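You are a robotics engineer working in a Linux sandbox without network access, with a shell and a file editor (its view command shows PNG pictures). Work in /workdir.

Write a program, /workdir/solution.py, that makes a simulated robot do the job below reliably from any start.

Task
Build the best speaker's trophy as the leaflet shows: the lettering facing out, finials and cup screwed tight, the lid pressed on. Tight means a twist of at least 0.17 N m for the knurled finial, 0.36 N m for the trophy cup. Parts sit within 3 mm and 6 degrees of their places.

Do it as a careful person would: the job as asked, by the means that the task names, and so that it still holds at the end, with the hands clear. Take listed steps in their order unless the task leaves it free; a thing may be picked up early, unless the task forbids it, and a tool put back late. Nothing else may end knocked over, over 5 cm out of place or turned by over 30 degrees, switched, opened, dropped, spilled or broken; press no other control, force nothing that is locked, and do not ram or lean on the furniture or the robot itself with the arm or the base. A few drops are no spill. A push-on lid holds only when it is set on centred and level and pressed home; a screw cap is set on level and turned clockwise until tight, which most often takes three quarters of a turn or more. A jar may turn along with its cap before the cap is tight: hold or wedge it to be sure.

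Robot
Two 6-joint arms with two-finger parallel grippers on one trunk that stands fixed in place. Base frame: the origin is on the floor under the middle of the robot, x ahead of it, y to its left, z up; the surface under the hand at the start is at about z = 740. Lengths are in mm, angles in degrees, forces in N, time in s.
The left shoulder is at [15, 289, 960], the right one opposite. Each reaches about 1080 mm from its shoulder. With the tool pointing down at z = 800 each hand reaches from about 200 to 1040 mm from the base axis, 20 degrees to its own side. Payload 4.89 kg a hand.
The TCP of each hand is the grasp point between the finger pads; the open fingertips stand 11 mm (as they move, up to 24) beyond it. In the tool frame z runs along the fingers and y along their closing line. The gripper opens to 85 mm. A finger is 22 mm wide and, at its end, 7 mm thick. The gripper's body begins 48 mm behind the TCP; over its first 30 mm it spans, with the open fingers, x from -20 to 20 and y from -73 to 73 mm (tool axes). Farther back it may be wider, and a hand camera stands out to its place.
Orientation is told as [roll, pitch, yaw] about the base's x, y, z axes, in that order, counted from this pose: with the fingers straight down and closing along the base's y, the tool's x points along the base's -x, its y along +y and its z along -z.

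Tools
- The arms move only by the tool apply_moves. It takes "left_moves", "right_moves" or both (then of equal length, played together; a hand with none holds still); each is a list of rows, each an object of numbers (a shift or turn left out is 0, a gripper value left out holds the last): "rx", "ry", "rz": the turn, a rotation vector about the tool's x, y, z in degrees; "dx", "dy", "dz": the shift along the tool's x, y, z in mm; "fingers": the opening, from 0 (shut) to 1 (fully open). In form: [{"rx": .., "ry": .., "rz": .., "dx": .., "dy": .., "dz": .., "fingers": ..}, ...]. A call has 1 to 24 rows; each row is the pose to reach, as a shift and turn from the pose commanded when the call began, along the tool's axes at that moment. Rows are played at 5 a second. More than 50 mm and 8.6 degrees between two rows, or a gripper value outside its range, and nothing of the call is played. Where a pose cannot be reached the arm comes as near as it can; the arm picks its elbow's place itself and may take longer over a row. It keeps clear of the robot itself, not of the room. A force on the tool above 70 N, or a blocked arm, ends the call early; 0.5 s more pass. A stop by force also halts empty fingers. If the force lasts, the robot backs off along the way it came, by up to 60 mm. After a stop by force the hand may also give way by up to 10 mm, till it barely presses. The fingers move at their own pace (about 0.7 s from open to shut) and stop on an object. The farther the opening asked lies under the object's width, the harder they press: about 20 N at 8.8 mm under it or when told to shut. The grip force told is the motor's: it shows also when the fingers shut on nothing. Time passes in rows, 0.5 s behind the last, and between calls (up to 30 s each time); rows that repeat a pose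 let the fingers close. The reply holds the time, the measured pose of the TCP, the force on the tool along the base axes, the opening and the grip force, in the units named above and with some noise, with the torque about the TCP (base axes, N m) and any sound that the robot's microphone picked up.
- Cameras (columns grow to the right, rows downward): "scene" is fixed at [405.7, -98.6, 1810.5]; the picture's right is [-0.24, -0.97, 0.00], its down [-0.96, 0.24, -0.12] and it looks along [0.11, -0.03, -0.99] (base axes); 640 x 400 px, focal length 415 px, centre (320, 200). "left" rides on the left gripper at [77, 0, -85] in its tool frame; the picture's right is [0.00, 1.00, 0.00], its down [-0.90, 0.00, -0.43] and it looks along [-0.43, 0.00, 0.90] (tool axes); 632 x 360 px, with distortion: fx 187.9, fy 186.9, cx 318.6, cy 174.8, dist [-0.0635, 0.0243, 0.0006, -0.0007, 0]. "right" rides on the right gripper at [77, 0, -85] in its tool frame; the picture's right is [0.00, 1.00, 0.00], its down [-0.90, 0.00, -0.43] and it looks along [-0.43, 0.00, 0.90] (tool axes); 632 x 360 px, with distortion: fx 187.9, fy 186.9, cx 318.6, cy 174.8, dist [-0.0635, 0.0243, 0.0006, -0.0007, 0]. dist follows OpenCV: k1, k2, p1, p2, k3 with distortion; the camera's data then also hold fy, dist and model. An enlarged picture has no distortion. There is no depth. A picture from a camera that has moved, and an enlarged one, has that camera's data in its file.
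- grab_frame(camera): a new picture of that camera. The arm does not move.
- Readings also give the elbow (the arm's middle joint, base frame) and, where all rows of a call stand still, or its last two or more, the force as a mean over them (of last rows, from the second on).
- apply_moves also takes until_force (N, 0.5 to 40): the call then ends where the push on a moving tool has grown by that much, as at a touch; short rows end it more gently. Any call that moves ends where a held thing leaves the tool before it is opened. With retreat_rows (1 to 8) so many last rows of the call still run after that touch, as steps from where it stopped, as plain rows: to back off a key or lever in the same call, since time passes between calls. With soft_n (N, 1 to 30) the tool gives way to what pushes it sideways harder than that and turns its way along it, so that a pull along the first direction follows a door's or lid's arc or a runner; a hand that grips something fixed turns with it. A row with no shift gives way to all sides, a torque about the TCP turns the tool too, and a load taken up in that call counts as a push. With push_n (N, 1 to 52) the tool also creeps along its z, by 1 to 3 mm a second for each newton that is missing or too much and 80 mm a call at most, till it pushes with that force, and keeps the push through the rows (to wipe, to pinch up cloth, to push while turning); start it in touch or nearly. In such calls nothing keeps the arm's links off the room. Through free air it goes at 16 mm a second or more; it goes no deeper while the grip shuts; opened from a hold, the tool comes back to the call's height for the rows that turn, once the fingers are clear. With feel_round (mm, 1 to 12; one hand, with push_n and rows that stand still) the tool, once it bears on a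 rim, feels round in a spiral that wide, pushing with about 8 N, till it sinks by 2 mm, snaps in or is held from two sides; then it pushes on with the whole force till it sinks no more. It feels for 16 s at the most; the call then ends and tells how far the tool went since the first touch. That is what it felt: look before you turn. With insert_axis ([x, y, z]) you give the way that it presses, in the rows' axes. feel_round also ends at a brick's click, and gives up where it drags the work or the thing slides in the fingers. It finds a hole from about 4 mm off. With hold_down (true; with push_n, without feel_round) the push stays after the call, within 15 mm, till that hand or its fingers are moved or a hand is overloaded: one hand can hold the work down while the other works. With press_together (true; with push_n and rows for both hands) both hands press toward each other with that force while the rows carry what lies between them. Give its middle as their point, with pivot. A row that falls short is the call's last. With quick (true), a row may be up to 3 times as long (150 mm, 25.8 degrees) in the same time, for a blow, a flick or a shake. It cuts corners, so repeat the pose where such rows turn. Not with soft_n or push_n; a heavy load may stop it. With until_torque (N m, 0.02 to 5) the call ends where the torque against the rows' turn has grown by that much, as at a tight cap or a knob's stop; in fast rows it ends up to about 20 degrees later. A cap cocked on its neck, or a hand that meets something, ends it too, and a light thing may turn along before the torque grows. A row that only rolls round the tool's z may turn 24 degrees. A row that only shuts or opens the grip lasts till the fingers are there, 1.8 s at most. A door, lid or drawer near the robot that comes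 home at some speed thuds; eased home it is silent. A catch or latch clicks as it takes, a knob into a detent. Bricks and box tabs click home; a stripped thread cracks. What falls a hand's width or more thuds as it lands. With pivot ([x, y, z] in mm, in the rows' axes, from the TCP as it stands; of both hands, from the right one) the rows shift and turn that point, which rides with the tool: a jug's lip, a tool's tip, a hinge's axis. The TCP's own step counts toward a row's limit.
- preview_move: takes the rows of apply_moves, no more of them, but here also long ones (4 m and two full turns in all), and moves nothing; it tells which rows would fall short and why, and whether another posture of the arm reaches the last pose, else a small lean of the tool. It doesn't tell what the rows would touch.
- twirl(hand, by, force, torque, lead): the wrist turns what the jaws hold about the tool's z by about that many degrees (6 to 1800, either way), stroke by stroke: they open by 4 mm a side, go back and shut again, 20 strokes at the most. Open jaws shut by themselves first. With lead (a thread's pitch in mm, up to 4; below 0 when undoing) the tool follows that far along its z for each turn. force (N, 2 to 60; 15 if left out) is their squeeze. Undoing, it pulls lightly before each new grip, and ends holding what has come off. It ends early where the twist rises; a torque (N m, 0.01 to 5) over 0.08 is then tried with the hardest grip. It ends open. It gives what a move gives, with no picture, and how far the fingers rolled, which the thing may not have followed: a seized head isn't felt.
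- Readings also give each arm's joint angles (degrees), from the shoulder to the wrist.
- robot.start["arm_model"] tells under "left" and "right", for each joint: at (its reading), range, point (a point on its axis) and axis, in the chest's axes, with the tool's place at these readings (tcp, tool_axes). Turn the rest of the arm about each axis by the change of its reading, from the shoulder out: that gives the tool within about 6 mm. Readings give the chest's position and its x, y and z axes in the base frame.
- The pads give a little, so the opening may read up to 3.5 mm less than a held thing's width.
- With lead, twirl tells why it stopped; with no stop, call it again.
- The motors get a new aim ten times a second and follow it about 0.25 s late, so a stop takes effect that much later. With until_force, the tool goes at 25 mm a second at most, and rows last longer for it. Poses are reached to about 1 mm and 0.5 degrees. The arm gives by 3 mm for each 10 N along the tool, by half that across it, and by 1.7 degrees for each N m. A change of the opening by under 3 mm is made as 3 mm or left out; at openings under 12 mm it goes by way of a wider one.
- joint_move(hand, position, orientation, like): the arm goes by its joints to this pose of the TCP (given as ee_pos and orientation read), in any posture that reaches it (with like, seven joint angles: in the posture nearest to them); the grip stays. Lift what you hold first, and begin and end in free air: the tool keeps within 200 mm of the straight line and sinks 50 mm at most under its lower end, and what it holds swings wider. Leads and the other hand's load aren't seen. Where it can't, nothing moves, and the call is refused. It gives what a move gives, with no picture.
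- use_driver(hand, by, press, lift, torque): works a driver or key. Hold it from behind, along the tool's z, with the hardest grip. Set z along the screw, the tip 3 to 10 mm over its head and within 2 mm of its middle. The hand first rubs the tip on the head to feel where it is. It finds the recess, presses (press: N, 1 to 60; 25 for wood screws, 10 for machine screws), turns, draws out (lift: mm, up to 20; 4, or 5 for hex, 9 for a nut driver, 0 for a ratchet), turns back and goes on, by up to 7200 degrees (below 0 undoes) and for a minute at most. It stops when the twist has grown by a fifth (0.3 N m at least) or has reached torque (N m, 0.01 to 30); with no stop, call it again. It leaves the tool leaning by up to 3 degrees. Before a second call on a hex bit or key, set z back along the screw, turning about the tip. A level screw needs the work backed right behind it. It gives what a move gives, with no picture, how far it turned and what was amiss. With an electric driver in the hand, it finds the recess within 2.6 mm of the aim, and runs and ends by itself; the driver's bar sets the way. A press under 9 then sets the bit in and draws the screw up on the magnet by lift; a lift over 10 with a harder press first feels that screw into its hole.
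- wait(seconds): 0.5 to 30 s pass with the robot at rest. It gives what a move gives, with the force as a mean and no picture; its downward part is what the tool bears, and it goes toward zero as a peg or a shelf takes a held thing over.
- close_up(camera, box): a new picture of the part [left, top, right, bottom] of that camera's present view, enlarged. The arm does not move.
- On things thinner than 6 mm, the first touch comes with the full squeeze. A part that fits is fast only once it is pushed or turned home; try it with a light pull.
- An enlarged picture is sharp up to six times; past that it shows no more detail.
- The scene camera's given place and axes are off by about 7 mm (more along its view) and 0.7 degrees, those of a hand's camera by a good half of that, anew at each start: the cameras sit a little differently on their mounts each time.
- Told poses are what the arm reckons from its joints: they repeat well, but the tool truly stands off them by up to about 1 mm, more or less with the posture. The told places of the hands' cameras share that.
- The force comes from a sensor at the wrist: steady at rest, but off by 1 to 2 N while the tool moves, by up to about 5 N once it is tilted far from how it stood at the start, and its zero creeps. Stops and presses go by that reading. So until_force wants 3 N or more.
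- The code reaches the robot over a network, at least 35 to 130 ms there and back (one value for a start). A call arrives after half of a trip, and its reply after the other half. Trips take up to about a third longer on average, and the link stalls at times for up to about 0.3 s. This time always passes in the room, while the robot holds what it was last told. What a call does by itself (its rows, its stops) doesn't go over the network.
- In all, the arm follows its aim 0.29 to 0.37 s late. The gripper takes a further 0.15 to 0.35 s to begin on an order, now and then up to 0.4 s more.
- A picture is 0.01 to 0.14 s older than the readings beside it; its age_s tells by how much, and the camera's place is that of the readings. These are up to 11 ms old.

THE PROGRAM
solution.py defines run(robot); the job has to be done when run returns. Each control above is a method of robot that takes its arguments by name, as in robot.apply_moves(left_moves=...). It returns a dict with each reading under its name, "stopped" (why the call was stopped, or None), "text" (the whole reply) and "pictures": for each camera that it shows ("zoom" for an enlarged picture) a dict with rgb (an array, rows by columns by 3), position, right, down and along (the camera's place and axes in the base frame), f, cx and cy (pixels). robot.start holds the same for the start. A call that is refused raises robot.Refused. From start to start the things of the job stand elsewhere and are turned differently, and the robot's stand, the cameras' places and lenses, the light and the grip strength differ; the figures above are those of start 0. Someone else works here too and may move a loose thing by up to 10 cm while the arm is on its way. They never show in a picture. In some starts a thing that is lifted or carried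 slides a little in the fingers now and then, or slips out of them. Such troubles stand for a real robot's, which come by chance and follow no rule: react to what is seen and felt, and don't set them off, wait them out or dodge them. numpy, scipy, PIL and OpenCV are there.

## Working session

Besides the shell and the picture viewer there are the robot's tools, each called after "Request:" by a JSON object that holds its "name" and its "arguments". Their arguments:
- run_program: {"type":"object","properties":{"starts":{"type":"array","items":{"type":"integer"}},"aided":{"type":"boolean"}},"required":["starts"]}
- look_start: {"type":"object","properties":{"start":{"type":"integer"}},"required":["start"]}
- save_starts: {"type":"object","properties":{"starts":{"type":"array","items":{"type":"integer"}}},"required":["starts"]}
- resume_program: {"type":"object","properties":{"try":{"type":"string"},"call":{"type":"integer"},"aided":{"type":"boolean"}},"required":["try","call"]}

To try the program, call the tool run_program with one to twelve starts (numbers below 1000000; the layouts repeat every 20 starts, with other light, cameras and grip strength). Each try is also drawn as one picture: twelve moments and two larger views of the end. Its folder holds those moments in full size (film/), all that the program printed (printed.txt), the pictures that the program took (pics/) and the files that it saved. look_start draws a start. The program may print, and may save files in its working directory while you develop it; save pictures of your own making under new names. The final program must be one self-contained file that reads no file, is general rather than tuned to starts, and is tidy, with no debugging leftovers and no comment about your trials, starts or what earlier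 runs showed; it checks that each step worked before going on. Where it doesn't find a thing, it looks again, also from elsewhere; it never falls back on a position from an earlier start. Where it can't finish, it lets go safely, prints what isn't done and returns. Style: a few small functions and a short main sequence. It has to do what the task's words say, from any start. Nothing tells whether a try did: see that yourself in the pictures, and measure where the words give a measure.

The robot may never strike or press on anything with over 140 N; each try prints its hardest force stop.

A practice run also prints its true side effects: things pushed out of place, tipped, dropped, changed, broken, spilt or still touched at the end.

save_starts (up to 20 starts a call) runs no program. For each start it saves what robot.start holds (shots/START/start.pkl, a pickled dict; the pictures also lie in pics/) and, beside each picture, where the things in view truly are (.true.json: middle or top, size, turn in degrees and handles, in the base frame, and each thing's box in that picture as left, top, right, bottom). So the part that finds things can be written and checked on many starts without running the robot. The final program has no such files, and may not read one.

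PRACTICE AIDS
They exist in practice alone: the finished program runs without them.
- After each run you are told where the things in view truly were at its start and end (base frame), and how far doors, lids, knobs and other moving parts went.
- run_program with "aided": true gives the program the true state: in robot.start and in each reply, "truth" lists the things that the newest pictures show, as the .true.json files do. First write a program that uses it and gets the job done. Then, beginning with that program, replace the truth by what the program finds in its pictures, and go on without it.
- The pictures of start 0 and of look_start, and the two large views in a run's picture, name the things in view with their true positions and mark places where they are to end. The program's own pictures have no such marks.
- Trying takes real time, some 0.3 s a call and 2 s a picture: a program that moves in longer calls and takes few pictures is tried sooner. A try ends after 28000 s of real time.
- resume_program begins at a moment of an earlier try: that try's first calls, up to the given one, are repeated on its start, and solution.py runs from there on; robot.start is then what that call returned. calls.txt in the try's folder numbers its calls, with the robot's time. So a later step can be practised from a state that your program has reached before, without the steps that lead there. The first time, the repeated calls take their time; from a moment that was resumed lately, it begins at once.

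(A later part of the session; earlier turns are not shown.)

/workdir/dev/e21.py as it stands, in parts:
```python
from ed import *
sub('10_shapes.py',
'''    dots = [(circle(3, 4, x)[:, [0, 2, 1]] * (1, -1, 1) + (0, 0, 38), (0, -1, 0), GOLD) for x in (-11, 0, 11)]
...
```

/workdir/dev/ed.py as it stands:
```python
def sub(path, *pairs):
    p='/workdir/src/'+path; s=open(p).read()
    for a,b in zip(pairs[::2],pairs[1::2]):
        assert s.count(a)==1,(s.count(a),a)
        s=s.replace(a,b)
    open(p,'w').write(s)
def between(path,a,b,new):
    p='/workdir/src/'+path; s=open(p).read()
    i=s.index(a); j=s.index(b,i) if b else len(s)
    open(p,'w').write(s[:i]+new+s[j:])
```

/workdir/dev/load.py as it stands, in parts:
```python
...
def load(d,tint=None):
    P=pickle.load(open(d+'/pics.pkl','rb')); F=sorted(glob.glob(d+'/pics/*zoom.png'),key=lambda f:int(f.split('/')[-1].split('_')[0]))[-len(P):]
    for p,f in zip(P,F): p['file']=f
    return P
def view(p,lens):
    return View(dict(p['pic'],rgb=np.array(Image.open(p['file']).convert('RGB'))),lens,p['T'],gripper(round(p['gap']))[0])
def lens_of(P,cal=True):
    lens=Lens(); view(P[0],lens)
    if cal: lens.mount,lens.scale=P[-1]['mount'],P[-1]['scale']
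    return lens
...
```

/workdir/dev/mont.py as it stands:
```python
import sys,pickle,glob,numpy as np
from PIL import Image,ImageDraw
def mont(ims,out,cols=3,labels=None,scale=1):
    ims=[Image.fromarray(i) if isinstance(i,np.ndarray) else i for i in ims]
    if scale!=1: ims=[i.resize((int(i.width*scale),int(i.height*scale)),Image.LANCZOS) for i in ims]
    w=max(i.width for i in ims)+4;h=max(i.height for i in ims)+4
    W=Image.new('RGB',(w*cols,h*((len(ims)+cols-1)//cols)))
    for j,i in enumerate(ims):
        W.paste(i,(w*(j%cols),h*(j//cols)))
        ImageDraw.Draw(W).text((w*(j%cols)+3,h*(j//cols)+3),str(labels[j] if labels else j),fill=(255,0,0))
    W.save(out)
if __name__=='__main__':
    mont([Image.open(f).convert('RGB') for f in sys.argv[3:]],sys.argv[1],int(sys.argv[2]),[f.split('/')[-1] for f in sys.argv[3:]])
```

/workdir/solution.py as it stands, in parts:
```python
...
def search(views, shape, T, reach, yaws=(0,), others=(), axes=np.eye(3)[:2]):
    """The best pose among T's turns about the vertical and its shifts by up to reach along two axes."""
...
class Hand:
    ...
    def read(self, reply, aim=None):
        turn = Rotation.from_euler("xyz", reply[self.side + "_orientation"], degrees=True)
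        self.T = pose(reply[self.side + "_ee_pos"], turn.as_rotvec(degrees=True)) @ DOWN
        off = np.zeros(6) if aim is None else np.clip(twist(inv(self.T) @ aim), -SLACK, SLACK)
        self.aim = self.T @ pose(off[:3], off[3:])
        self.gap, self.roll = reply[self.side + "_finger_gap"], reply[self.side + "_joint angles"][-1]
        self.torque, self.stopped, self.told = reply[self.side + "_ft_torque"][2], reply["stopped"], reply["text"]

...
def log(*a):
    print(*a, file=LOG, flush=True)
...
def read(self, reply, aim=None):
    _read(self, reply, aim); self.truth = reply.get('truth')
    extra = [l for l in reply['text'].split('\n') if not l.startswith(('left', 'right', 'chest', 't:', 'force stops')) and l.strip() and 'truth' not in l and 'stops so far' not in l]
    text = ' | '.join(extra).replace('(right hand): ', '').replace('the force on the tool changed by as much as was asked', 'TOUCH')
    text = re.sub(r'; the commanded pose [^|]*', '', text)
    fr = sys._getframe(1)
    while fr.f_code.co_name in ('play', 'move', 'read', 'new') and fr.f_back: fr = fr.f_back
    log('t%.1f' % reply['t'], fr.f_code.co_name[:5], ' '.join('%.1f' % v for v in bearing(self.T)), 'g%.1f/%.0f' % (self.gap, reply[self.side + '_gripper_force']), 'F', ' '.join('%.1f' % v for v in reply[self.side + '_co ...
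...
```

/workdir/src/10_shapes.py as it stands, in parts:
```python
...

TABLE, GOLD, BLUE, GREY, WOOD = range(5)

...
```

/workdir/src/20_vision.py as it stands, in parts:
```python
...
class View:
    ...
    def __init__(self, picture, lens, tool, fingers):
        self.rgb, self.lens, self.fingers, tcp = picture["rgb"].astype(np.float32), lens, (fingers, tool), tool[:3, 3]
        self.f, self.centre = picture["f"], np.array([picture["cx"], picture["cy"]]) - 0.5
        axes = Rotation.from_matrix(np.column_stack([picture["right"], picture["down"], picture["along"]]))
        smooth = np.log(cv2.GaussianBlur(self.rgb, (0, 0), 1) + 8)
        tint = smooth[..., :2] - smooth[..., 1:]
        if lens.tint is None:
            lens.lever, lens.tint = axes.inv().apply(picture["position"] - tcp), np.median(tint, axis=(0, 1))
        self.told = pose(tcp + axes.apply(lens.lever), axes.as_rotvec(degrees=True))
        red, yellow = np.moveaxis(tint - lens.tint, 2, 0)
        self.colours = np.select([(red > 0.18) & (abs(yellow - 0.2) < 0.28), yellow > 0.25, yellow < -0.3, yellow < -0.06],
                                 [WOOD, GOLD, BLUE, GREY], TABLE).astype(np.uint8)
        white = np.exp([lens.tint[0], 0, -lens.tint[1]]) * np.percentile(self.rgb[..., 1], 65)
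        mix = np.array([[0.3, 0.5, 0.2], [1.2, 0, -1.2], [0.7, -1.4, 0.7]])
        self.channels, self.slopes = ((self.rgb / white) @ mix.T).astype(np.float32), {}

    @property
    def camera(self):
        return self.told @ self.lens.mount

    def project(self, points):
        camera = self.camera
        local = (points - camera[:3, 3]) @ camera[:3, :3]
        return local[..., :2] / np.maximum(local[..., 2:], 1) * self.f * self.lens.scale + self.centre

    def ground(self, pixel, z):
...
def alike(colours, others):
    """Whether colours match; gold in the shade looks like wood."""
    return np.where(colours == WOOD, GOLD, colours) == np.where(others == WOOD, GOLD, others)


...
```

Request:
{"name": "run_program", "arguments": {"starts": [120,121,122,123,124,125,126,127,128,129,130,131], "aided": true}}

```text
start 120: the program ran to its end; ended at 188 s after 98 calls; force stops 0; side effects: none; picture: runs/026_start120/film.png
truly, at the start (base frame, mm): trophy base middle [630.0, -147.0, 806.0], turned -80.0 degrees; engraved plate middle [754.0, -151.0, 761.0], turned -85.0 degrees; speech bubble middle [761.0, -232.0, 771.0], turned -85.0 degrees; column foot middle [454.0, -45.0, 745.0], turned 59.0 degrees; trophy column middle [458.0, 41.0, 774.0], turned 145.0 degrees; column foot middle [470.0, -154.0, 745.0], turned 67.0 degrees; trophy column middle [591.0, 126.0, 774.0], turned 146.0 degrees; marble shelf middle [721.0, 67.0, 762.0], turned 122.0 degrees; short riser middle [650.0, -295.0, 751.0], turned -70.0 degrees; knurled finial middle [677.0, -385.0, 753.0], turned -76.0 degrees; knurled finial middle [498.0, -415.0, 753.0], turned 44.0 degrees; trophy cup middle [624.0, -507.0, 769.0], turned -18.0 degrees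; trophy lid middle [562.0, -312.0, 769.0], turned 46.0 degrees; plate holder middle [757.0, -183.0, 748.0], turned -85.0 degrees; leaflet middle [916.0, -184.0, 873.0], turned -95.0 degrees
truly, at the end (base frame, mm): trophy base middle [630.0, -147.0, 806.0], turned -80.0 degrees; engraved plate middle [712.0, -179.0, 764.0], turned -112.0 degrees; speech bubble middle [775.0, -287.0, 744.0], turned -137.0 degrees; column foot middle [454.0, -45.0, 745.0], turned 59.0 degrees; trophy column middle [458.0, 41.0, 774.0], turned 145.0 degrees; column foot middle [470.0, -154.0, 745.0], turned 67.0 degrees; trophy column middle [591.0, 126.0, 774.0], turned 146.0 degrees; marble shelf middle [721.0, 67.0, 762.0], turned 122.0 degrees; short riser middle [650.0, -295.0, 751.0], turned -70.0 degrees; knurled finial middle [677.0, -385.0, 753.0], turned -76.0 degrees; knurled finial middle [498.0, -415.0, 753.0], turned 44.0 degrees; trophy cup middle [592.0, -530.0, 763.0], turned -47.0 degrees; trophy lid middle [562.0, -312.0, 769.0], turned 46.0 degrees

start 121: the program ran to its end; ended at 179 s after 99 calls; force stops 0; side effects: none; picture: runs/026_start121/film.png
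truly, at the start (base frame, mm): trophy base middle [555.0, -111.0, 806.0], turned 117.0 degrees; engraved plate middle [677.0, -71.0, 761.0], turned -85.0 degrees; speech bubble middle [684.0, -152.0, 771.0], turned -85.0 degrees; column foot middle [467.0, 105.0, 745.0], turned -85.0 degrees; trophy column middle [422.0, 2.0, 774.0], turned 146.0 degrees; column foot middle [568.0, 73.0, 745.0], turned -77.0 degrees; trophy column middle [430.0, -229.0, 774.0], turned -8.0 degrees; marble shelf middle [722.0, 74.0, 762.0], turned -92.0 degrees; short riser middle [595.0, -325.0, 751.0], turned 54.0 degrees; knurled finial middle [540.0, -382.0, 753.0], turned -16.0 degrees; knurled finial middle [702.0, -242.0, 753.0], turned 84.0 degrees; trophy cup middle [356.0, -151.0, 769.0], turned 160.0 degrees; trophy lid middle [664.0, -307.0, 769.0], turned -176.0 degrees; plate holder middle [680.0, -102.0, 748.0], turned -85.0 degrees; leaflet middle [875.0, -77.0, 873.0], turned -92.0 degrees
truly, at the end (base frame, mm): trophy base middle [555.0, -111.0, 806.0], turned 117.0 degrees; engraved plate middle [686.0, -76.0, 758.0], turned -100.0 degrees; speech bubble middle [674.0, -159.0, 783.0], turned -86.0 degrees; column foot middle [467.0, 105.0, 745.0], turned -85.0 degrees; trophy column middle [422.0, 2.0, 774.0], turned 146.0 degrees; column foot middle [568.0, 73.0, 745.0], turned -77.0 degrees; trophy column middle [430.0, -229.0, 774.0], turned -8.0 degrees; marble shelf middle [722.0, 74.0, 762.0], turned -92.0 degrees; short riser middle [595.0, -325.0, 751.0], turned 54.0 degrees; knurled finial middle [540.0, -382.0, 753.0], turned -16.0 degrees; knurled finial middle [702.0, -242.0, 753.0], turned 84.0 degrees; trophy cup middle [452.0, -111.0,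 763.0], turned 169.0 degrees; trophy lid middle [664.0, -307.0, 769.0], turned -176.0 degrees; plate holder middle [680.0, -102.0, 748.0], turned -85.0 degrees

start 122: the program ran to its end; ended at 184 s after 99 calls; force stops 0; side effects: none; picture: runs/026_start122/film.png
truly, at the start (base frame, mm): trophy base middle [457.0, -81.0, 806.0], turned -3.0 degrees; engraved plate middle [647.0, -78.0, 761.0], turned -87.0 degrees; speech bubble middle [651.0, -160.0, 771.0], turned -87.0 degrees; column foot middle [434.0, -173.0, 745.0], turned -15.0 degrees; trophy column middle [337.0, 60.0, 774.0], turned -169.0 degrees; column foot middle [582.0, -236.0, 745.0], turned 8.0 degrees; trophy column middle [502.0, 22.0, 774.0], turned 163.0 degrees; marble shelf middle [653.0, 44.0, 762.0], turned 11.0 degrees; short riser middle [468.0, -270.0, 751.0], turned 169.0 degrees; knurled finial middle [641.0, -236.0, 753.0], turned 133.0 degrees; knurled finial middle [354.0, -227.0, 753.0], turned -177.0 degrees; trophy cup middle [569.0, -318.0, 769.0], turned -159.0 degrees; trophy lid middle [612.0, -418.0, 769.0], turned -135.0 degrees; plate holder middle [648.0, -110.0, 748.0], turned -87.0 degrees; leaflet middle [863.0, -83.0, 873.0], turned -95.0 degrees
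truly, at the end (base frame, mm): trophy base middle [457.0, -81.0, 806.0], turned -3.0 degrees; engraved plate middle [647.0, -79.0, 761.0], turned -87.0 degrees; speech bubble middle [649.0, -210.0, 759.0], turned 53.0 degrees; column foot middle [434.0, -173.0, 745.0], turned -15.0 degrees; trophy column middle [337.0, 60.0, 774.0], turned -169.0 degrees; column foot middle [582.0, -236.0, 745.0], turned 8.0 degrees; trophy column middle [502.0, 22.0, 774.0], turned 163.0 degrees; marble shelf middle [653.0, 44.0, 762.0], turned 11.0 degrees; short riser middle [468.0, -270.0, 751.0], turned 169.0 degrees; knurled finial middle [641.0, -236.0, 753.0], turned 133.0 degrees; knurled finial middle [354.0, -227.0, 753.0], turned -177.0 degrees; trophy cup middle [578.0, -337.0, 763.0], turned -142.0 degrees; trophy lid middle [612.0, -418.0, 769.0], turned -135.0 degrees; plate holder middle [649.0, -110.0, 748.0], turned -87.0 degrees; leaflet middle [863.0, -83.0, 873.0], turned -95.0 degrees

start 123: the program ran to its end; ended at 181 s after 98 calls; force stops 0; side effects: none; picture: runs/026_start123/film.png
truly, at the start (base frame, mm): trophy base middle [569.0, -177.0, 806.0], turned 85.0 degrees; engraved plate middle [689.0, -124.0, 761.0], turned -93.0 degrees; speech bubble middle [685.0, -206.0, 771.0], turned -93.0 degrees; column foot middle [625.0, 180.0, 745.0], turned 143.0 degrees; trophy column middle [698.0, -25.0, 774.0], turned -24.0 degrees; column foot middle [529.0, 56.0, 745.0], turned 108.0 degrees; trophy column middle [636.0, 86.0, 774.0], turned -48.0 degrees; marble shelf middle [351.0, -18.0, 762.0], turned -98.0 degrees; short riser middle [466.0, -239.0, 751.0], turned -1.0 degrees; knurled finial middle [404.0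, -307.0, 753.0], turned -61.0 degrees; knurled finial middle [431.0, 42.0, 753.0], turned 101.0 degrees; trophy cup middle [618.0, -330.0, 769.0], turned 162.0 degrees; trophy lid middle [334.0, -269.0, 769.0], turned -82.0 degrees; plate holder middle [688.0, -156.0, 748.0], turned -93.0 degrees
truly, at the end (base frame, mm): trophy base middle [569.0, -177.0, 806.0], turned 85.0 degrees; engraved plate middle [689.0, -124.0, 761.0], turned -93.0 degrees; speech bubble middle [676.0, -226.0, 783.0], turned -94.0 degrees; column foot middle [625.0, 180.0, 745.0], turned 143.0 degrees; trophy column middle [698.0, -25.0, 774.0], turned -24.0 degrees; column foot middle [529.0, 56.0, 745.0], turned 108.0 degrees; trophy column middle [636.0, 86.0, 774.0], turned -48.0 degrees; marble shelf middle [351.0, -18.0, 762.0], turned -98.0 degrees; short riser middle [466.0, -239.0, 751.0], turned -1.0 degrees; knurled finial middle [404.0, -307.0, 753.0], turned -61.0 degrees; knurled finial middle [431.0, 42.0, 753.0], turned 101.0 degrees; trophy cup middle [565.0, -343.0, 763.0], turned 130.0 degrees; trophy lid middle [334.0, -269.0, 769.0], turned -82.0 degrees; plate holder middle [687.0, -156.0, 748.0], turned -93.0 degrees; leaflet middle [872.0, -107.0, 873.0], turned -90.0 degrees

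start 124: the program ran to its end; ended at 183 s after 97 calls; force stops 0; side effects: none; picture: runs/026_start124/film.png
truly, at the start (base frame, mm): trophy base middle [494.0, -102.0, 806.0], turned -163.0 degrees; engraved plate middle [681.0, -35.0, 761.0], turned -92.0 degrees; speech bubble middle [678.0, -117.0, 771.0], turned -92.0 degrees; column foot middle [611.0, 17.0, 745.0], turned -173.0 degrees; trophy column middle [514.0, 92.0, 774.0], turned 107.0 degrees; column foot middle [491.0, 156.0, 745.0], turned 59.0 degrees; trophy column middle [383.0, 54.0, 774.0], turned 79.0 degrees; marble shelf middle [636.0, 91.0, 762.0], turned 0.0 degrees; short riser middle [538.0, -218.0, 751.0], turned 24.0 degrees; knurled finial middle [445.0, -325.0, 753.0], turned -105.0 degrees; knurled finial middle [568.0, -331.0, 753.0], turned -174.0 degrees; trophy cup middle [743.0, -404.0, 769.0], turned -177.0 degrees; trophy lid middle [655.0, -261.0, 769.0], turned -72.0 degrees; plate holder middle [679.0, -67.0, 748.0], turned -92.0 degrees; leaflet middle [855.0, -42.0, 873.0], turned -87.0 degrees
truly, at the end (base frame, mm): trophy base middle [494.0, -102.0, 806.0], turned -163.0 degrees; engraved plate middle [614.0, -16.0, 749.0], turned -105.0 degrees; speech bubble middle [647.0, -233.0, 754.0], turned 75.0 degrees; column foot middle [608.0, 19.0, 745.0], turned -179.0 degrees; trophy column middle [514.0, 92.0, 774.0], turned 107.0 degrees; column foot middle [491.0, 156.0, 745.0], turned 59.0 degrees; trophy column middle [383.0, 54.0, 774.0], turned 79.0 degrees; marble shelf middle [636.0, 91.0, 762.0], turned 0.0 degrees; short riser middle [538.0, -218.0, 751.0], turned 24.0 degrees; knurled finial middle [445.0, -325.0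, 753.0], turned -105.0 degrees; knurled finial middle [568.0, -331.0, 753.0], turned -174.0 degrees; trophy cup middle [717.0, -375.0, 763.0], turned 158.0 degrees; trophy lid middle [656.0, -262.0, 769.0], turned -72.0 degrees; plate holder middle [679.0, -67.0, 748.0], turned -92.0 degrees; leaflet middle [855.0, -42.0, 873.0], turned -87.0 degrees

start 125: the program ran to its end; ended at 188 s after 100 calls; force stops 0; side effects: none; picture: runs/026_start125/film.png
truly, at the start (base frame, mm): trophy base middle [515.0, -180.0, 806.0], turned -162.0 degrees; engraved plate middle [685.0, -214.0, 761.0], turned -74.0 degrees; speech bubble middle [708.0, -293.0, 771.0], turned -74.0 degrees; column foot middle [470.0, -340.0, 745.0], turned -85.0 degrees; trophy column middle [413.0, -37.0, 774.0], turned 27.0 degrees; column foot middle [637.0, 21.0, 745.0], turned 82.0 degrees; trophy column middle [441.0, 74.0, 774.0], turned -83.0 degrees; marble shelf middle [708.0, -35.0, 762.0], turned -89.0 degrees; short riser middle [414.0, -421.0, 751.0], turned -31.0 degrees; knurled finial middle [618.0, -289.0, 753.0], turned 5.0 degrees; knurled finial middle [328.0, -388.0, 753.0], turned 155.0 degrees; trophy cup middle [556.0, -427.0, 769.0], turned 126.0 degrees; trophy lid middle [665.0, -473.0, 769.0], turned 50.0 degrees; plate holder middle [694.0, -245.0, 748.0], turned -74.0 degrees; leaflet middle [878.0, -184.0, 873.0], turned -92.0 degrees
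truly, at the end (base frame, mm): trophy base middle [515.0, -180.0, 806.0], turned -162.0 degrees; engraved plate middle [679.0, -208.0, 767.0], turned -71.0 degrees; speech bubble middle [707.0, -292.0, 771.0], turned -74.0 degrees; column foot middle [470.0, -340.0, 745.0], turned -85.0 degrees; trophy column middle [413.0, -37.0, 774.0], turned 27.0 degrees; column foot middle [637.0, 21.0, 745.0], turned 82.0 degrees; trophy column middle [441.0, 74.0, 774.0], turned -83.0 degrees; marble shelf middle [708.0, -35.0, 762.0], turned -89.0 degrees; short riser middle [414.0, -421.0, 751.0], turned -31.0 degrees; knurled finial middle [618.0, -289.0, 753.0], turned 5.0 degrees; knurled finial middle [328.0, -388.0, 753.0], turned 155.0 degrees; trophy cup middle [546.0, -437.0, 769.0], turned 122.0 degrees; trophy lid middle [665.0, -473.0, 769.0], turned 50.0 degrees; plate holder middle [694.0, -244.0, 748.0], turned -74.0 degrees; lamp reflector middle [513.0, 663.0, 748.0], turned -180.0 degrees

start 126: the program ran to its end; ended at 180 s after 98 calls; force stops 0; side effects: none; picture: runs/026_start126/film.png
truly, at the start (base frame, mm): trophy base middle [558.0, -92.0, 806.0], turned -89.0 degrees; engraved plate middle [679.0, -116.0, 761.0], turned -84.0 degrees; speech bubble middle [688.0, -197.0, 771.0], turned -84.0 degrees; column foot middle [446.0, -285.0, 745.0], turned 122.0 degrees; trophy column middle [590.0, -237.0, 774.0], turned 125.0 degrees; column foot middle [472.0, 177.0, 745.0], turned -123.0 degrees; trophy column middle [593.0, 78.0, 774.0], turned 179.0 degrees; marble shelf middle [725.0, 199.0, 762.0], turned -161.0 degrees; short riser middle [528.0, 34.0, 751.0], turned 3.0 degrees; knurled finial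 middle [309.0, -227.0, 753.0], turned 125.0 degrees; knurled finial middle [523.0, -379.0, 753.0], turned -108.0 degrees; trophy cup middle [617.0, -348.0, 769.0], turned -179.0 degrees; trophy lid middle [422.0, -149.0, 769.0], turned 104.0 degrees; plate holder middle [682.0, -147.0, 748.0], turned -84.0 degrees; leaflet middle [829.0, -161.0, 873.0], turned -89.0 degrees
truly, at the end (base frame, mm): trophy base middle [558.0, -92.0, 806.0], turned -89.0 degrees; engraved plate middle [674.0, -116.0, 761.0], turned -85.0 degrees; speech bubble middle [709.0, -180.0, 757.0], turned -88.0 degrees; column foot middle [446.0, -285.0, 745.0], turned 122.0 degrees; trophy column middle [590.0, -237.0, 774.0], turned 125.0 degrees; column foot middle [472.0, 177.0, 745.0], turned -123.0 degrees; trophy column middle [593.0, 78.0, 774.0], turned 179.0 degrees; marble shelf middle [725.0, 199.0, 762.0], turned -161.0 degrees; short riser middle [528.0, 34.0, 751.0], turned 3.0 degrees; knurled finial middle [309.0, -227.0, 753.0], turned 125.0 degrees; knurled finial middle [523.0, -379.0, 753.0], turned -108.0 degrees; trophy cup middle [613.0, -402.0, 763.0], turned 180.0 degrees; trophy lid middle [422.0, -149.0, 769.0], turned 104.0 degrees; plate holder middle [679.0, -147.0, 748.0], turned -85.0 degrees; leaflet middle [830.0, -161.0, 873.0], turned -89.0 degrees

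start 127: the program ran to its end; ended at 178 s after 99 calls; force stops 0; side effects: none; picture: runs/026_start127/film.png
truly, at the start (base frame, mm): trophy base middle [594.0, -109.0, 806.0], turned -87.0 degrees; engraved plate middle [705.0, -102.0, 761.0], turned -79.0 degrees; speech bubble middle [720.0, -183.0, 771.0], turned -79.0 degrees; column foot middle [412.0, -6.0, 745.0], turned -149.0 degrees; trophy column middle [409.0, -305.0, 774.0], turned -72.0 degrees; column foot middle [355.0, 101.0, 745.0], turned 19.0 degrees; trophy column middle [337.0, 22.0, 774.0], turned 80.0 degrees; marble shelf middle [582.0, 146.0, 762.0], turned -149.0 degrees; short riser middle [462.0, -181.0, 751.0], turned -17.0 degrees; knurled finial middle [733.0, -361.0, 753.0], turned -26.0 degrees; knurled finial middle [458.0, -417.0, 753.0], turned -173.0 degrees; trophy cup middle [562.0, -271.0, 769.0], turned -142.0 degrees; trophy lid middle [676.0, -269.0, 769.0], turned -87.0 degrees; plate holder middle [711.0, -133.0, 748.0], turned -79.0 degrees; leaflet middle [873.0, -85.0, 873.0], turned -87.0 degrees
truly, at the end (base frame, mm): trophy base middle [594.0, -109.0, 806.0], turned -87.0 degrees; engraved plate middle [694.0, -109.0, 758.0], turned -78.0 degrees; speech bubble middle [724.0, -219.0, 764.0], turned 100.0 degrees; column foot middle [412.0, -6.0, 745.0], turned -149.0 degrees; trophy column middle [409.0, -305.0, 774.0], turned -72.0 degrees; column foot middle [355.0, 101.0, 745.0], turned 19.0 degrees; trophy column middle [337.0, 22.0, 774.0], turned 80.0 degrees; marble shelf middle [582.0, 146.0, 762.0], turned -149.0 degrees; short riser middle [462.0, -181.0, 751.0], turned -17.0 degrees; knurled finial middle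 [733.0, -361.0, 753.0], turned -26.0 degrees; knurled finial middle [458.0, -417.0, 753.0], turned -173.0 degrees; trophy cup middle [569.0, -269.0, 763.0], turned -155.0 degrees; trophy lid middle [676.0, -269.0, 769.0], turned -87.0 degrees; plate holder middle [712.0, -133.0, 748.0], turned -79.0 degrees; leaflet middle [873.0, -85.0, 873.0], turned -87.0 degrees

start 128: the program ran to its end; ended at 191 s after 100 calls; force stops 0; side effects: none; picture: runs/026_start128/film.png
truly, at the start (base frame, mm): trophy base middle [551.0, -167.0, 806.0], turned 86.0 degrees; engraved plate middle [698.0, -126.0, 761.0], turned -100.0 degrees; speech bubble middle [683.0, -206.0, 771.0], turned -100.0 degrees; column foot middle [389.0, -66.0, 745.0], turned -150.0 degrees; trophy column middle [402.0, 25.0, 774.0], turned 8.0 degrees; column foot middle [486.0, 6.0, 745.0], turned 164.0 degrees; trophy column middle [456.0, -234.0, 774.0], turned 136.0 degrees; marble shelf middle [651.0, 78.0, 762.0], turned -121.0 degrees; short riser middle [515.0, -381.0, 751.0], turned -143.0 degrees; knurled finial middle [459.0, -121.0, 753.0], turned -87.0 degrees; knurled finial middle [544.0, -304.0, 753.0], turned -1.0 degrees; trophy cup middle [686.0, -385.0, 769.0], turned 90.0 degrees; trophy lid middle [387.0, -366.0, 769.0], turned 128.0 degrees; plate holder middle [692.0, -157.0, 748.0], turned -100.0 degrees; leaflet middle [861.0, -130.0, 873.0], turned -90.0 degrees
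truly, at the end (base frame, mm): trophy base middle [551.0, -167.0, 806.0], turned 86.0 degrees; engraved plate middle [697.0, -127.0, 761.0], turned -101.0 degrees; speech bubble middle [636.0, -56.0, 758.0], turned -84.0 degrees; column foot middle [389.0, -66.0, 745.0], turned -150.0 degrees; trophy column middle [402.0, 25.0, 774.0], turned 8.0 degrees; column foot middle [486.0, 6.0, 745.0], turned 164.0 degrees; trophy column middle [456.0, -234.0, 774.0], turned 136.0 degrees; marble shelf middle [651.0, 78.0, 762.0], turned -121.0 degrees; short riser middle [515.0, -381.0, 751.0], turned -143.0 degrees; knurled finial middle [459.0, -121.0, 753.0], turned -87.0 degrees; knurled finial middle [544.0, -304.0, 753.0], turned -1.0 degrees; trophy cup middle [683.0, -411.0, 763.0], turned 72.0 degrees; trophy lid middle [387.0, -366.0, 769.0], turned 128.0 degrees; plate holder middle [692.0, -157.0, 748.0], turned -101.0 degrees; leaflet middle [861.0, -130.0, 873.0], turned -90.0 degrees; lamp reflector middle [513.0, 713.0, 748.0], turned -180.0 degrees

start 129: the program ran to its end; ended at 179 s after 99 calls; force stops 0; side effects: none; picture: runs/026_start129/film.png
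truly, at the start (base frame, mm): trophy base middle [434.0, -168.0, 806.0], turned -178.0 degrees; engraved plate middle [704.0, 3.0, 761.0], turned -96.0 degrees; speech bubble middle [696.0, -79.0, 771.0], turned -96.0 degrees; column foot middle [470.0, 110.0, 745.0], turned -177.0 degrees; trophy column middle [521.0, 20.0, 774.0], turned -143.0 degrees; column foot middle [425.0, 191.0, 745.0], turned -167.0 degrees; trophy column middle [436.0, 40.0, 774.0], turned 22.0 degrees; marble shelf middle [646.0, 159.0, 762.0], turned 77.0 degrees; short riser middle [613.0, -161.0, 751.0], turned 17.0 degrees; knurled finial middle [437.0, -298.0, 753.0], turned -159.0 degrees; knurled finial middle [730.0, -197.0, 753.0], turned -63.0 degrees; trophy cup middle [467.0, -368.0, 769.0], turned -5.0 degrees; trophy lid middle [622.0, -245.0, 769.0], turned -153.0 degrees; plate holder middle [701.0, -29.0, 748.0], turned -96.0 degrees
truly, at the end (base frame, mm): trophy base middle [434.0, -168.0, 806.0], turned -178.0 degrees; engraved plate middle [719.0, 1.0, 758.0], turned -94.0 degrees; speech bubble middle [688.0, -78.0, 783.0], turned -96.0 degrees; column foot middle [470.0, 110.0, 745.0], turned -177.0 degrees; trophy column middle [521.0, 20.0, 774.0], turned -143.0 degrees; column foot middle [425.0, 191.0, 745.0], turned -167.0 degrees; trophy column middle [436.0, 40.0, 774.0], turned 22.0 degrees; marble shelf middle [646.0, 159.0, 762.0], turned 77.0 degrees; short riser middle [613.0, -161.0, 751.0], turned 17.0 degrees; knurled finial middle [437.0, -298.0, 753.0], turned -159.0 degrees; knurled finial middle [730.0, -197.0, 753.0], turned -63.0 degrees; trophy cup middle [476.0, -345.0, 763.0], turned 54.0 degrees; trophy lid middle [622.0, -245.0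, 769.0], turned -153.0 degrees

start 130: the program ran to its end; ended at 182 s after 98 calls; force stops 0; side effects: none; picture: runs/026_start130/film.png
truly, at the start (base frame, mm): trophy base middle [404.0, -107.0, 806.0], turned -69.0 degrees; engraved plate middle [651.0, -187.0, 761.0], turned -99.0 degrees; speech bubble middle [637.0, -268.0, 771.0], turned -99.0 degrees; column foot middle [615.0, -52.0, 745.0], turned -84.0 degrees; trophy column middle [455.0, 109.0, 774.0], turned 82.0 degrees; column foot middle [640.0, 133.0, 745.0], turned -147.0 degrees; trophy column middle [619.0, 225.0, 774.0], turned -99.0 degrees; marble shelf middle [659.0, 52.0, 762.0], turned 180.0 degrees; short riser middle [530.0, -154.0, 751.0], turned -9.0 degrees; knurled finial middle [540.0, -376.0, 753.0], turned 163.0 degrees; knurled finial middle [547.0, -36.0, 753.0], turned 179.0 degrees; trophy cup middle [645.0, -398.0, 769.0], turned -80.0 degrees; trophy lid middle [510.0, -266.0, 769.0], turned -53.0 degrees; plate holder middle [645.0, -219.0, 748.0], turned -99.0 degrees; leaflet middle [867.0, -134.0, 873.0], turned -94.0 degrees
truly, at the end (base frame, mm): trophy base middle [404.0, -107.0, 806.0], turned -69.0 degrees; engraved plate middle [647.0, -175.0, 773.0], turned -99.0 degrees; speech bubble middle [651.0, -247.0, 783.0], turned -99.0 degrees; column foot middle [615.0, -52.0, 745.0], turned -84.0 degrees; trophy column middle [455.0, 109.0, 774.0], turned 82.0 degrees; column foot middle [640.0, 133.0, 745.0], turned -147.0 degrees; trophy column middle [619.0, 225.0, 774.0], turned -99.0 degrees; marble shelf middle [659.0, 52.0, 762.0], turned 180.0 degrees; short riser middle [530.0, -154.0, 751.0], turned -9.0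 degrees; knurled finial middle [540.0, -376.0, 753.0], turned 163.0 degrees; knurled finial middle [547.0, -36.0, 753.0], turned 179.0 degrees; trophy cup middle [683.0, -356.0, 763.0], turned -62.0 degrees; trophy lid middle [510.0, -266.0, 769.0], turned -53.0 degrees; plate holder middle [645.0, -219.0, 748.0], turned -99.0 degrees; leaflet middle [867.0, -134.0, 873.0], turned -94.0 degrees

start 131: the program ran to its end; ended at 178 s after 92 calls; force stops 0; side effects: none; picture: runs/026_start131/film.png
truly, at the start (base frame, mm): trophy base middle [593.0, -142.0, 806.0], turned -91.0 degrees; engraved plate middle [688.0, -61.0, 761.0], turned -85.0 degrees; speech bubble middle [695.0, -143.0, 771.0], turned -85.0 degrees; column foot middle [547.0, 33.0, 745.0], turned 14.0 degrees; trophy column middle [584.0, 185.0, 774.0], turned -1.0 degrees; column foot middle [576.0, 115.0, 745.0], turned 161.0 degrees; trophy column middle [728.0, 109.0, 774.0], turned 12.0 degrees; marble shelf middle [375.0, 29.0, 762.0], turned -108.0 degrees; short riser middle [483.0, -289.0, 751.0], turned 76.0 degrees; knurled finial middle [481.0, -203.0, 753.0], turned 111.0 degrees; knurled finial middle [429.0, -309.0, 753.0], turned -5.0 degrees; trophy cup middle [573.0, -301.0, 769.0], turned 3.0 degrees; trophy lid middle [393.0, -235.0, 769.0], turned 80.0 degrees; plate holder middle [691.0, -93.0, 748.0], turned -85.0 degrees; leaflet middle [839.0, -136.0, 873.0], turned -90.0 degrees
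truly, at the end (base frame, mm): trophy base middle [593.0, -142.0, 806.0], turned -91.0 degrees; engraved plate middle [691.0, -61.0, 761.0], turned -85.0 degrees; speech bubble middle [660.0, -87.0, 755.0], turned -4.0 degrees; column foot middle [547.0, 33.0, 745.0], turned 14.0 degrees; trophy column middle [584.0, 185.0, 774.0], turned -1.0 degrees; column foot middle [576.0, 115.0, 745.0], turned 161.0 degrees; trophy column middle [728.0, 109.0, 774.0], turned 12.0 degrees; marble shelf middle [375.0, 29.0, 762.0], turned -108.0 degrees; short riser middle [483.0, -289.0, 751.0], turned 76.0 degrees; knurled finial middle [481.0, -203.0, 753.0], turned 111.0 degrees; knurled finial middle [429.0, -309.0, 753.0], turned -5.0 degrees; trophy cup middle [579.0, -281.0, 763.0], turned 7.0 degrees; trophy lid middle [393.0, -235.0, 769.0], turned 80.0 degrees; plate holder middle [691.0, -93.0, 748.0], turned -85.0 degrees; leaflet middle [839.0, -136.0, 873.0], turned -90.0 degrees
plate the hand met something on its way down to the plate
```

```bash
cd /workdir; cp keep/plain024.py solution.py; cd dev; export OMP_NUM_THREADS=1; cat > t17.py <<'EOF'
from load import *
import re
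for name in sys.argv[1:]:
    ims=[];lab=[]
    for d in sorted(glob.glob('../runs/026*')):
        P=load(d); m=re.search(r'LOOK %s (\d+) (.*)'%name,open(d+'/log.txt').read()); t=eval(m[2]); n=int(m[1])
        print(name,d[-3:],t['centre'],t['yaw'],t['tilt'],t['foot_top_z'])
        ims+=[Image.open(P[n+1]['file']).convert('RGB').crop((116,0,516,360))]; lab+=[name+d[-3:]]
    mont(ims,'/tmp/m_%s.png'%name,4,lab,0.9)
EOF
python t17.py plate bubble cup
```

```text
plate 120 [712.0, -179.0, 764.0] -112.0 81 [756.0, 772.0]
plate 121 [686.0, -76.0, 758.0] -100.0 90 [756.0, 760.0]
plate 122 [647.0, -79.0, 761.0] -87.0 0 [744.0, 778.0]
plate 123 [689.0, -124.0, 761.0] -93.0 0 [744.0, 778.0]
plate 124 [614.0, -16.0, 749.0] -105.0 95 [740.0, 758.0]
plate 125 [679.0, -208.0, 767.0] -71.0 16 [744.0, 791.0]
plate 126 [674.0, -116.0, 761.0] -85.0 11 [744.0, 778.0]
plate 127 [694.0, -109.0, 758.0] -78.0 90 [756.0, 760.0]
plate 128 [697.0, -127.0, 761.0] -101.0 0 [744.0, 778.0]
plate 129 [719.0, 1.0, 758.0] -94.0 90 [756.0, 760.0]
plate 130 [647.0, -175.0, 773.0] -99.0 0 [756.0, 790.0]
plate 131 [691.0, -61.0, 761.0] -85.0 11 [744.0, 778.0]
bubble 120 [775.0, -287.0, 744.0] -137.0 90 [740.0, 748.0]
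bubble 121 [674.0, -159.0, 783.0] -86.0 0 [756.0, 810.0]
bubble 122 [649.0, -210.0, 759.0] 53.0 99 [739.0, 778.0]
bubble 123 [676.0, -226.0, 783.0] -94.0 0 [756.0, 810.0]
bubble 124 [647.0, -233.0, 754.0] 75.0 101 [739.0, 769.0]
bubble 125 [707.0, -292.0, 771.0] -74.0 0 [744.0, 798.0]
bubble 126 [709.0, -180.0, 757.0] -88.0 120 [740.0, 775.0]
bubble 127 [724.0, -219.0, 764.0] 100.0 95 [739.0, 788.0]
bubble 128 [636.0, -56.0, 758.0] -84.0 60 [726.0, 790.0]
bubble 129 [688.0, -78.0, 783.0] -96.0 0 [756.0, 810.0]
bubble 130 [651.0, -247.0, 783.0] -99.0 0 [756.0, 810.0]
bubble 131 [660.0, -87.0, 755.0] -4.0 86 [738.0, 772.0]
cup 120 [592.0, -530.0, 763.0] -47.0 74 [712.0, 815.0]
cup 121 [452.0, -111.0, 763.0] 169.0 74 [711.0, 815.0]
cup 122 [578.0, -337.0, 763.0] -142.0 74 [719.0, 807.0]
cup 123 [565.0, -343.0, 763.0] 130.0 74 [716.0, 810.0]
cup 124 [717.0, -375.0, 763.0] 158.0 74 [711.0, 815.0]
cup 125 [546.0, -437.0, 769.0] 122.0 0 [740.0, 798.0]
cup 126 [613.0, -402.0, 763.0] 180.0 74 [726.0, 800.0]
cup 127 [569.0, -269.0, 763.0] -155.0 74 [728.0, 799.0]
cup 128 [683.0, -411.0, 763.0] 72.0 74 [711.0, 815.0]
cup 129 [476.0, -345.0, 763.0] 54.0 74 [712.0, 815.0]
cup 130 [683.0, -356.0, 763.0] -62.0 74 [712.0, 814.0]
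cup 131 [579.0, -281.0, 763.0] 7.0 74 [716.0, 810.0]
```

View /tmp/m_plate.png

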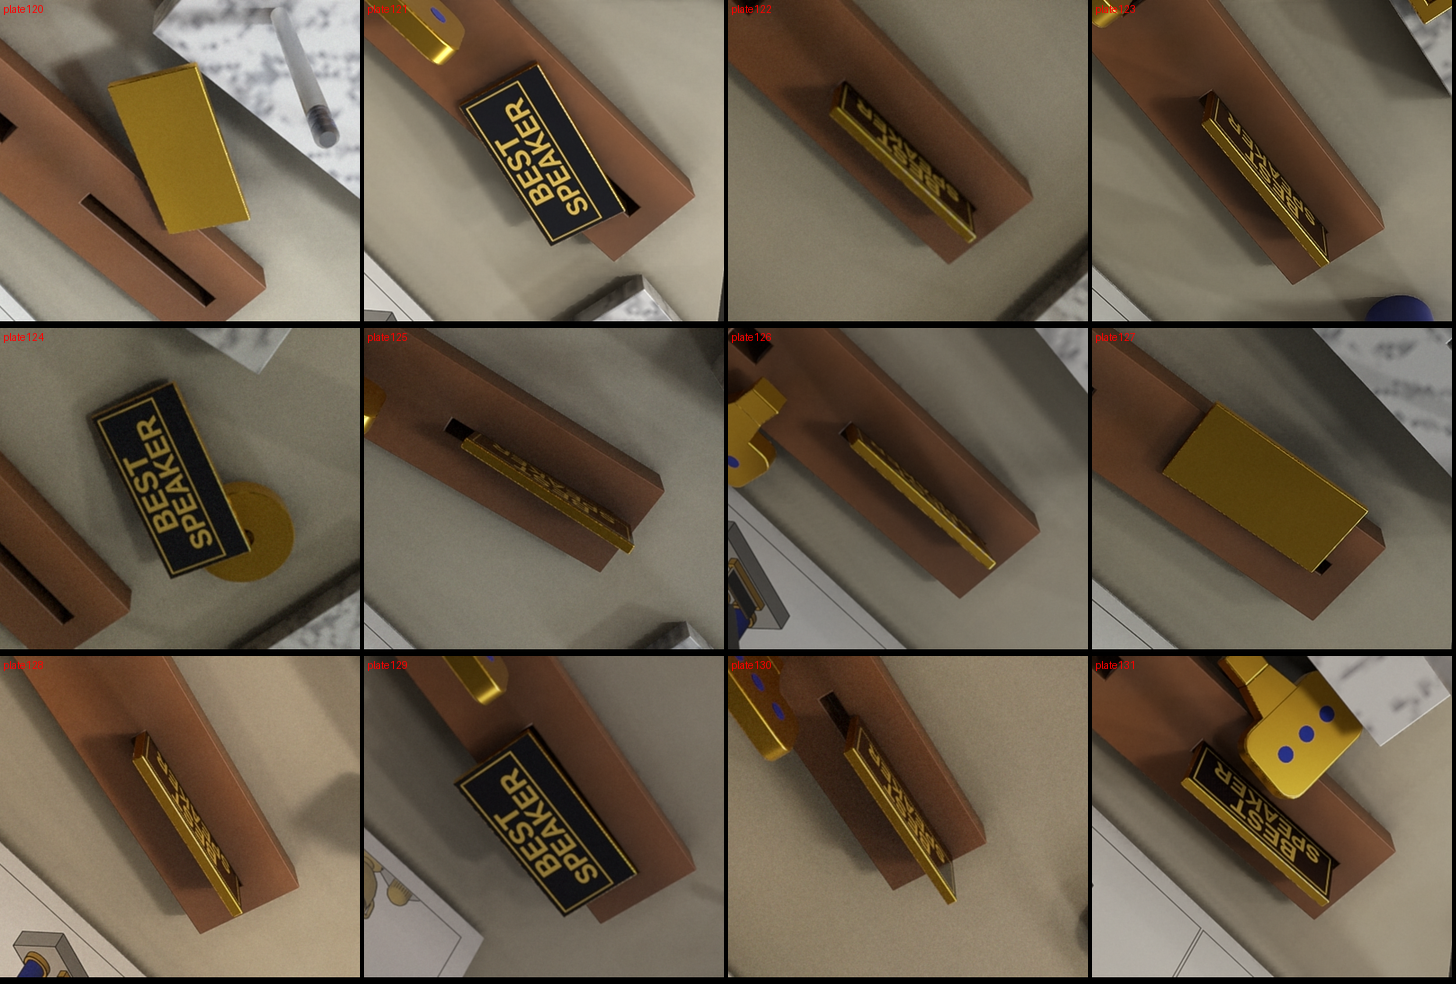

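View /tmp/m_bubble.png

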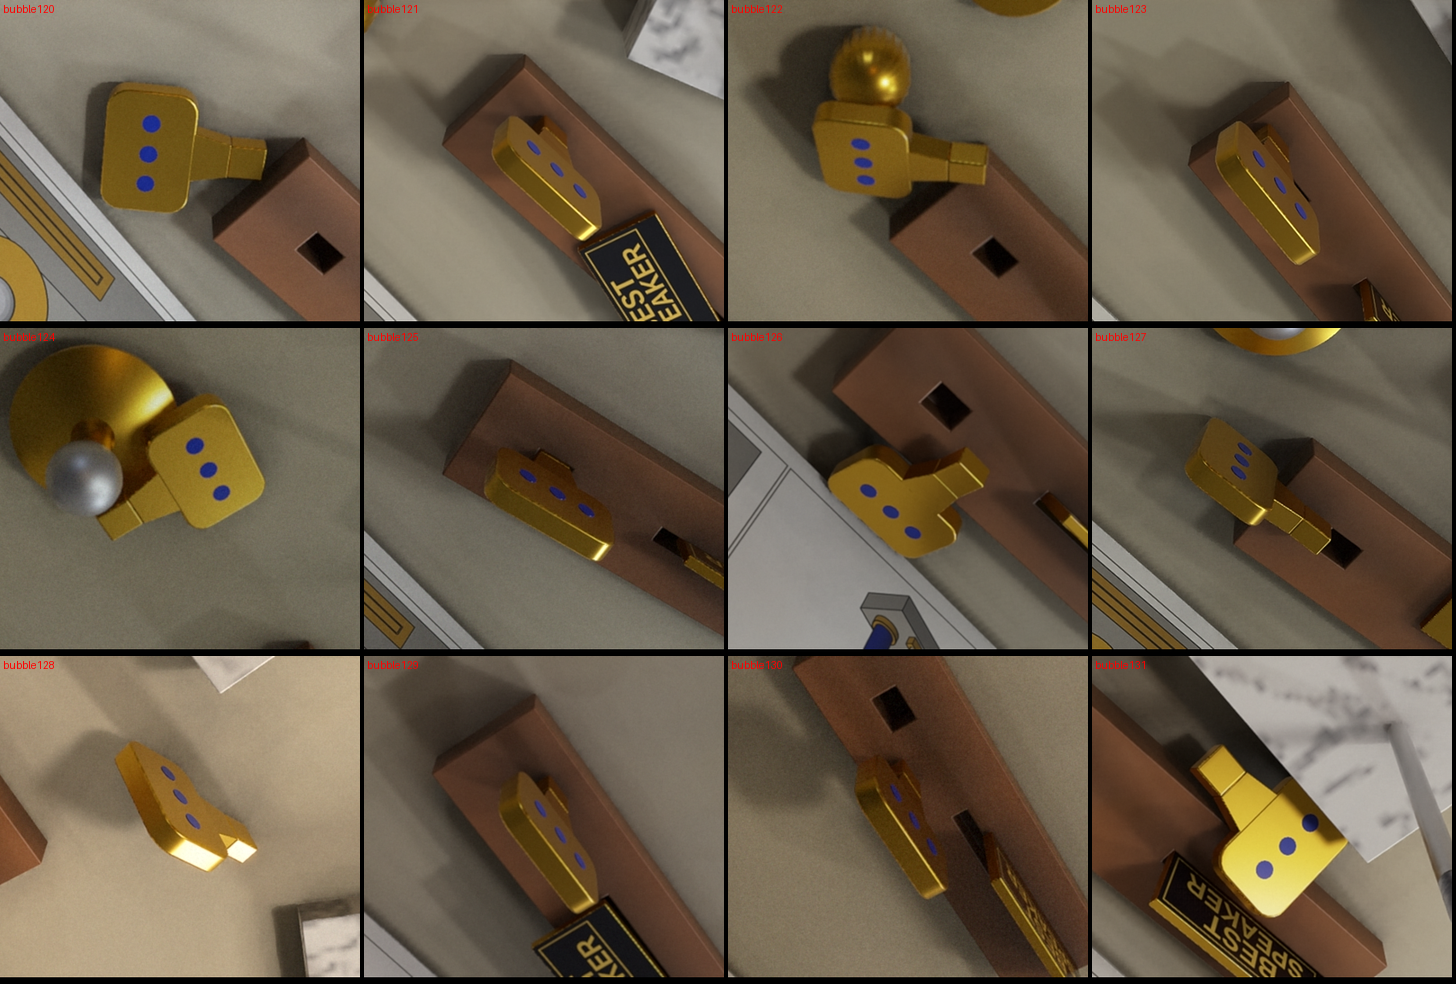

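```bash
cd /workdir; cp src_run024/*.py src/; cd dev; export OMP_NUM_THREADS=1; cat > e41.py <<'EOF'
from ed import *
sub('10_shapes.py','TABLE, GOLD, BLUE, GREY, WOOD = range(5)','TABLE, GOLD, BLUE, GREY, WOOD, BLACK = range(6)')
between('20_vision.py','        red, yellow = np.moveaxis','    @property\n    def camera','''        white = np.exp([lens.tint[0], 0, -lens.tint[1]]) * np.percentile(self.rgb[..., 1], 65)
        mix = np.array([[0.3, 0.5, 0.2], [1.2, 0, -1.2], [0.7, -1.4, 0.7]])
        self.channels, self.slopes = ((self.rgb / white) @ mix.T).astype(np.float32), {}
        red, yellow = np.moveaxis(tint - lens.tint, 2, 0)
        tests = {WOOD: (red > 0.18) & (abs(yellow - 0.2) < 0.28), GOLD: yellow > 0.25, BLUE: yellow < -0.3,
                 BLACK: self.channels[..., 0] < 0.3, GREY: yellow < -0.06}
        self.colours = np.select(list(tests.values()), list(tests), TABLE).astype(np.uint8)

''')
sub('20_vision.py','''    """Whether colours match; gold in the shade looks like wood."""
    return np.where(colours == WOOD, GOLD, colours) == np.where(others == WOOD, GOLD, others)''','''    """Whether colours match; gold in the shade looks like wood, and the gold plate has a black face."""
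    return np.where(colours >= WOOD, GOLD, colours) == np.where(others >= WOOD, GOLD, others)''')
EOF
python e41.py; cat ../src/*.py > sol.py; cat > t18.py <<'EOF'
from load import *
import re
pal=np.array([[120,110,90],[255,210,0],[0,0,255],[220,220,220],[170,50,20],[0,160,0]],np.uint8); ims=[]
for d in ('121','124','129','130'):
    d='../runs/026_start'+d; P=load(d); lens=lens_of(P); L=open(d+'/log.txt').read(); n=int(re.search(r'SURVEY (\d+)',L)[1]); k=int(re.search(r'LOOK plate (\d+)',L)[1])
    for j in (n,k,k+3):
        v=view(P[j],lens); ims+=[pal[v.colours]]
mont(ims,'/tmp/m.png',3,None,0.8)
EOF
python t18.py
```

```text
(no output)
```

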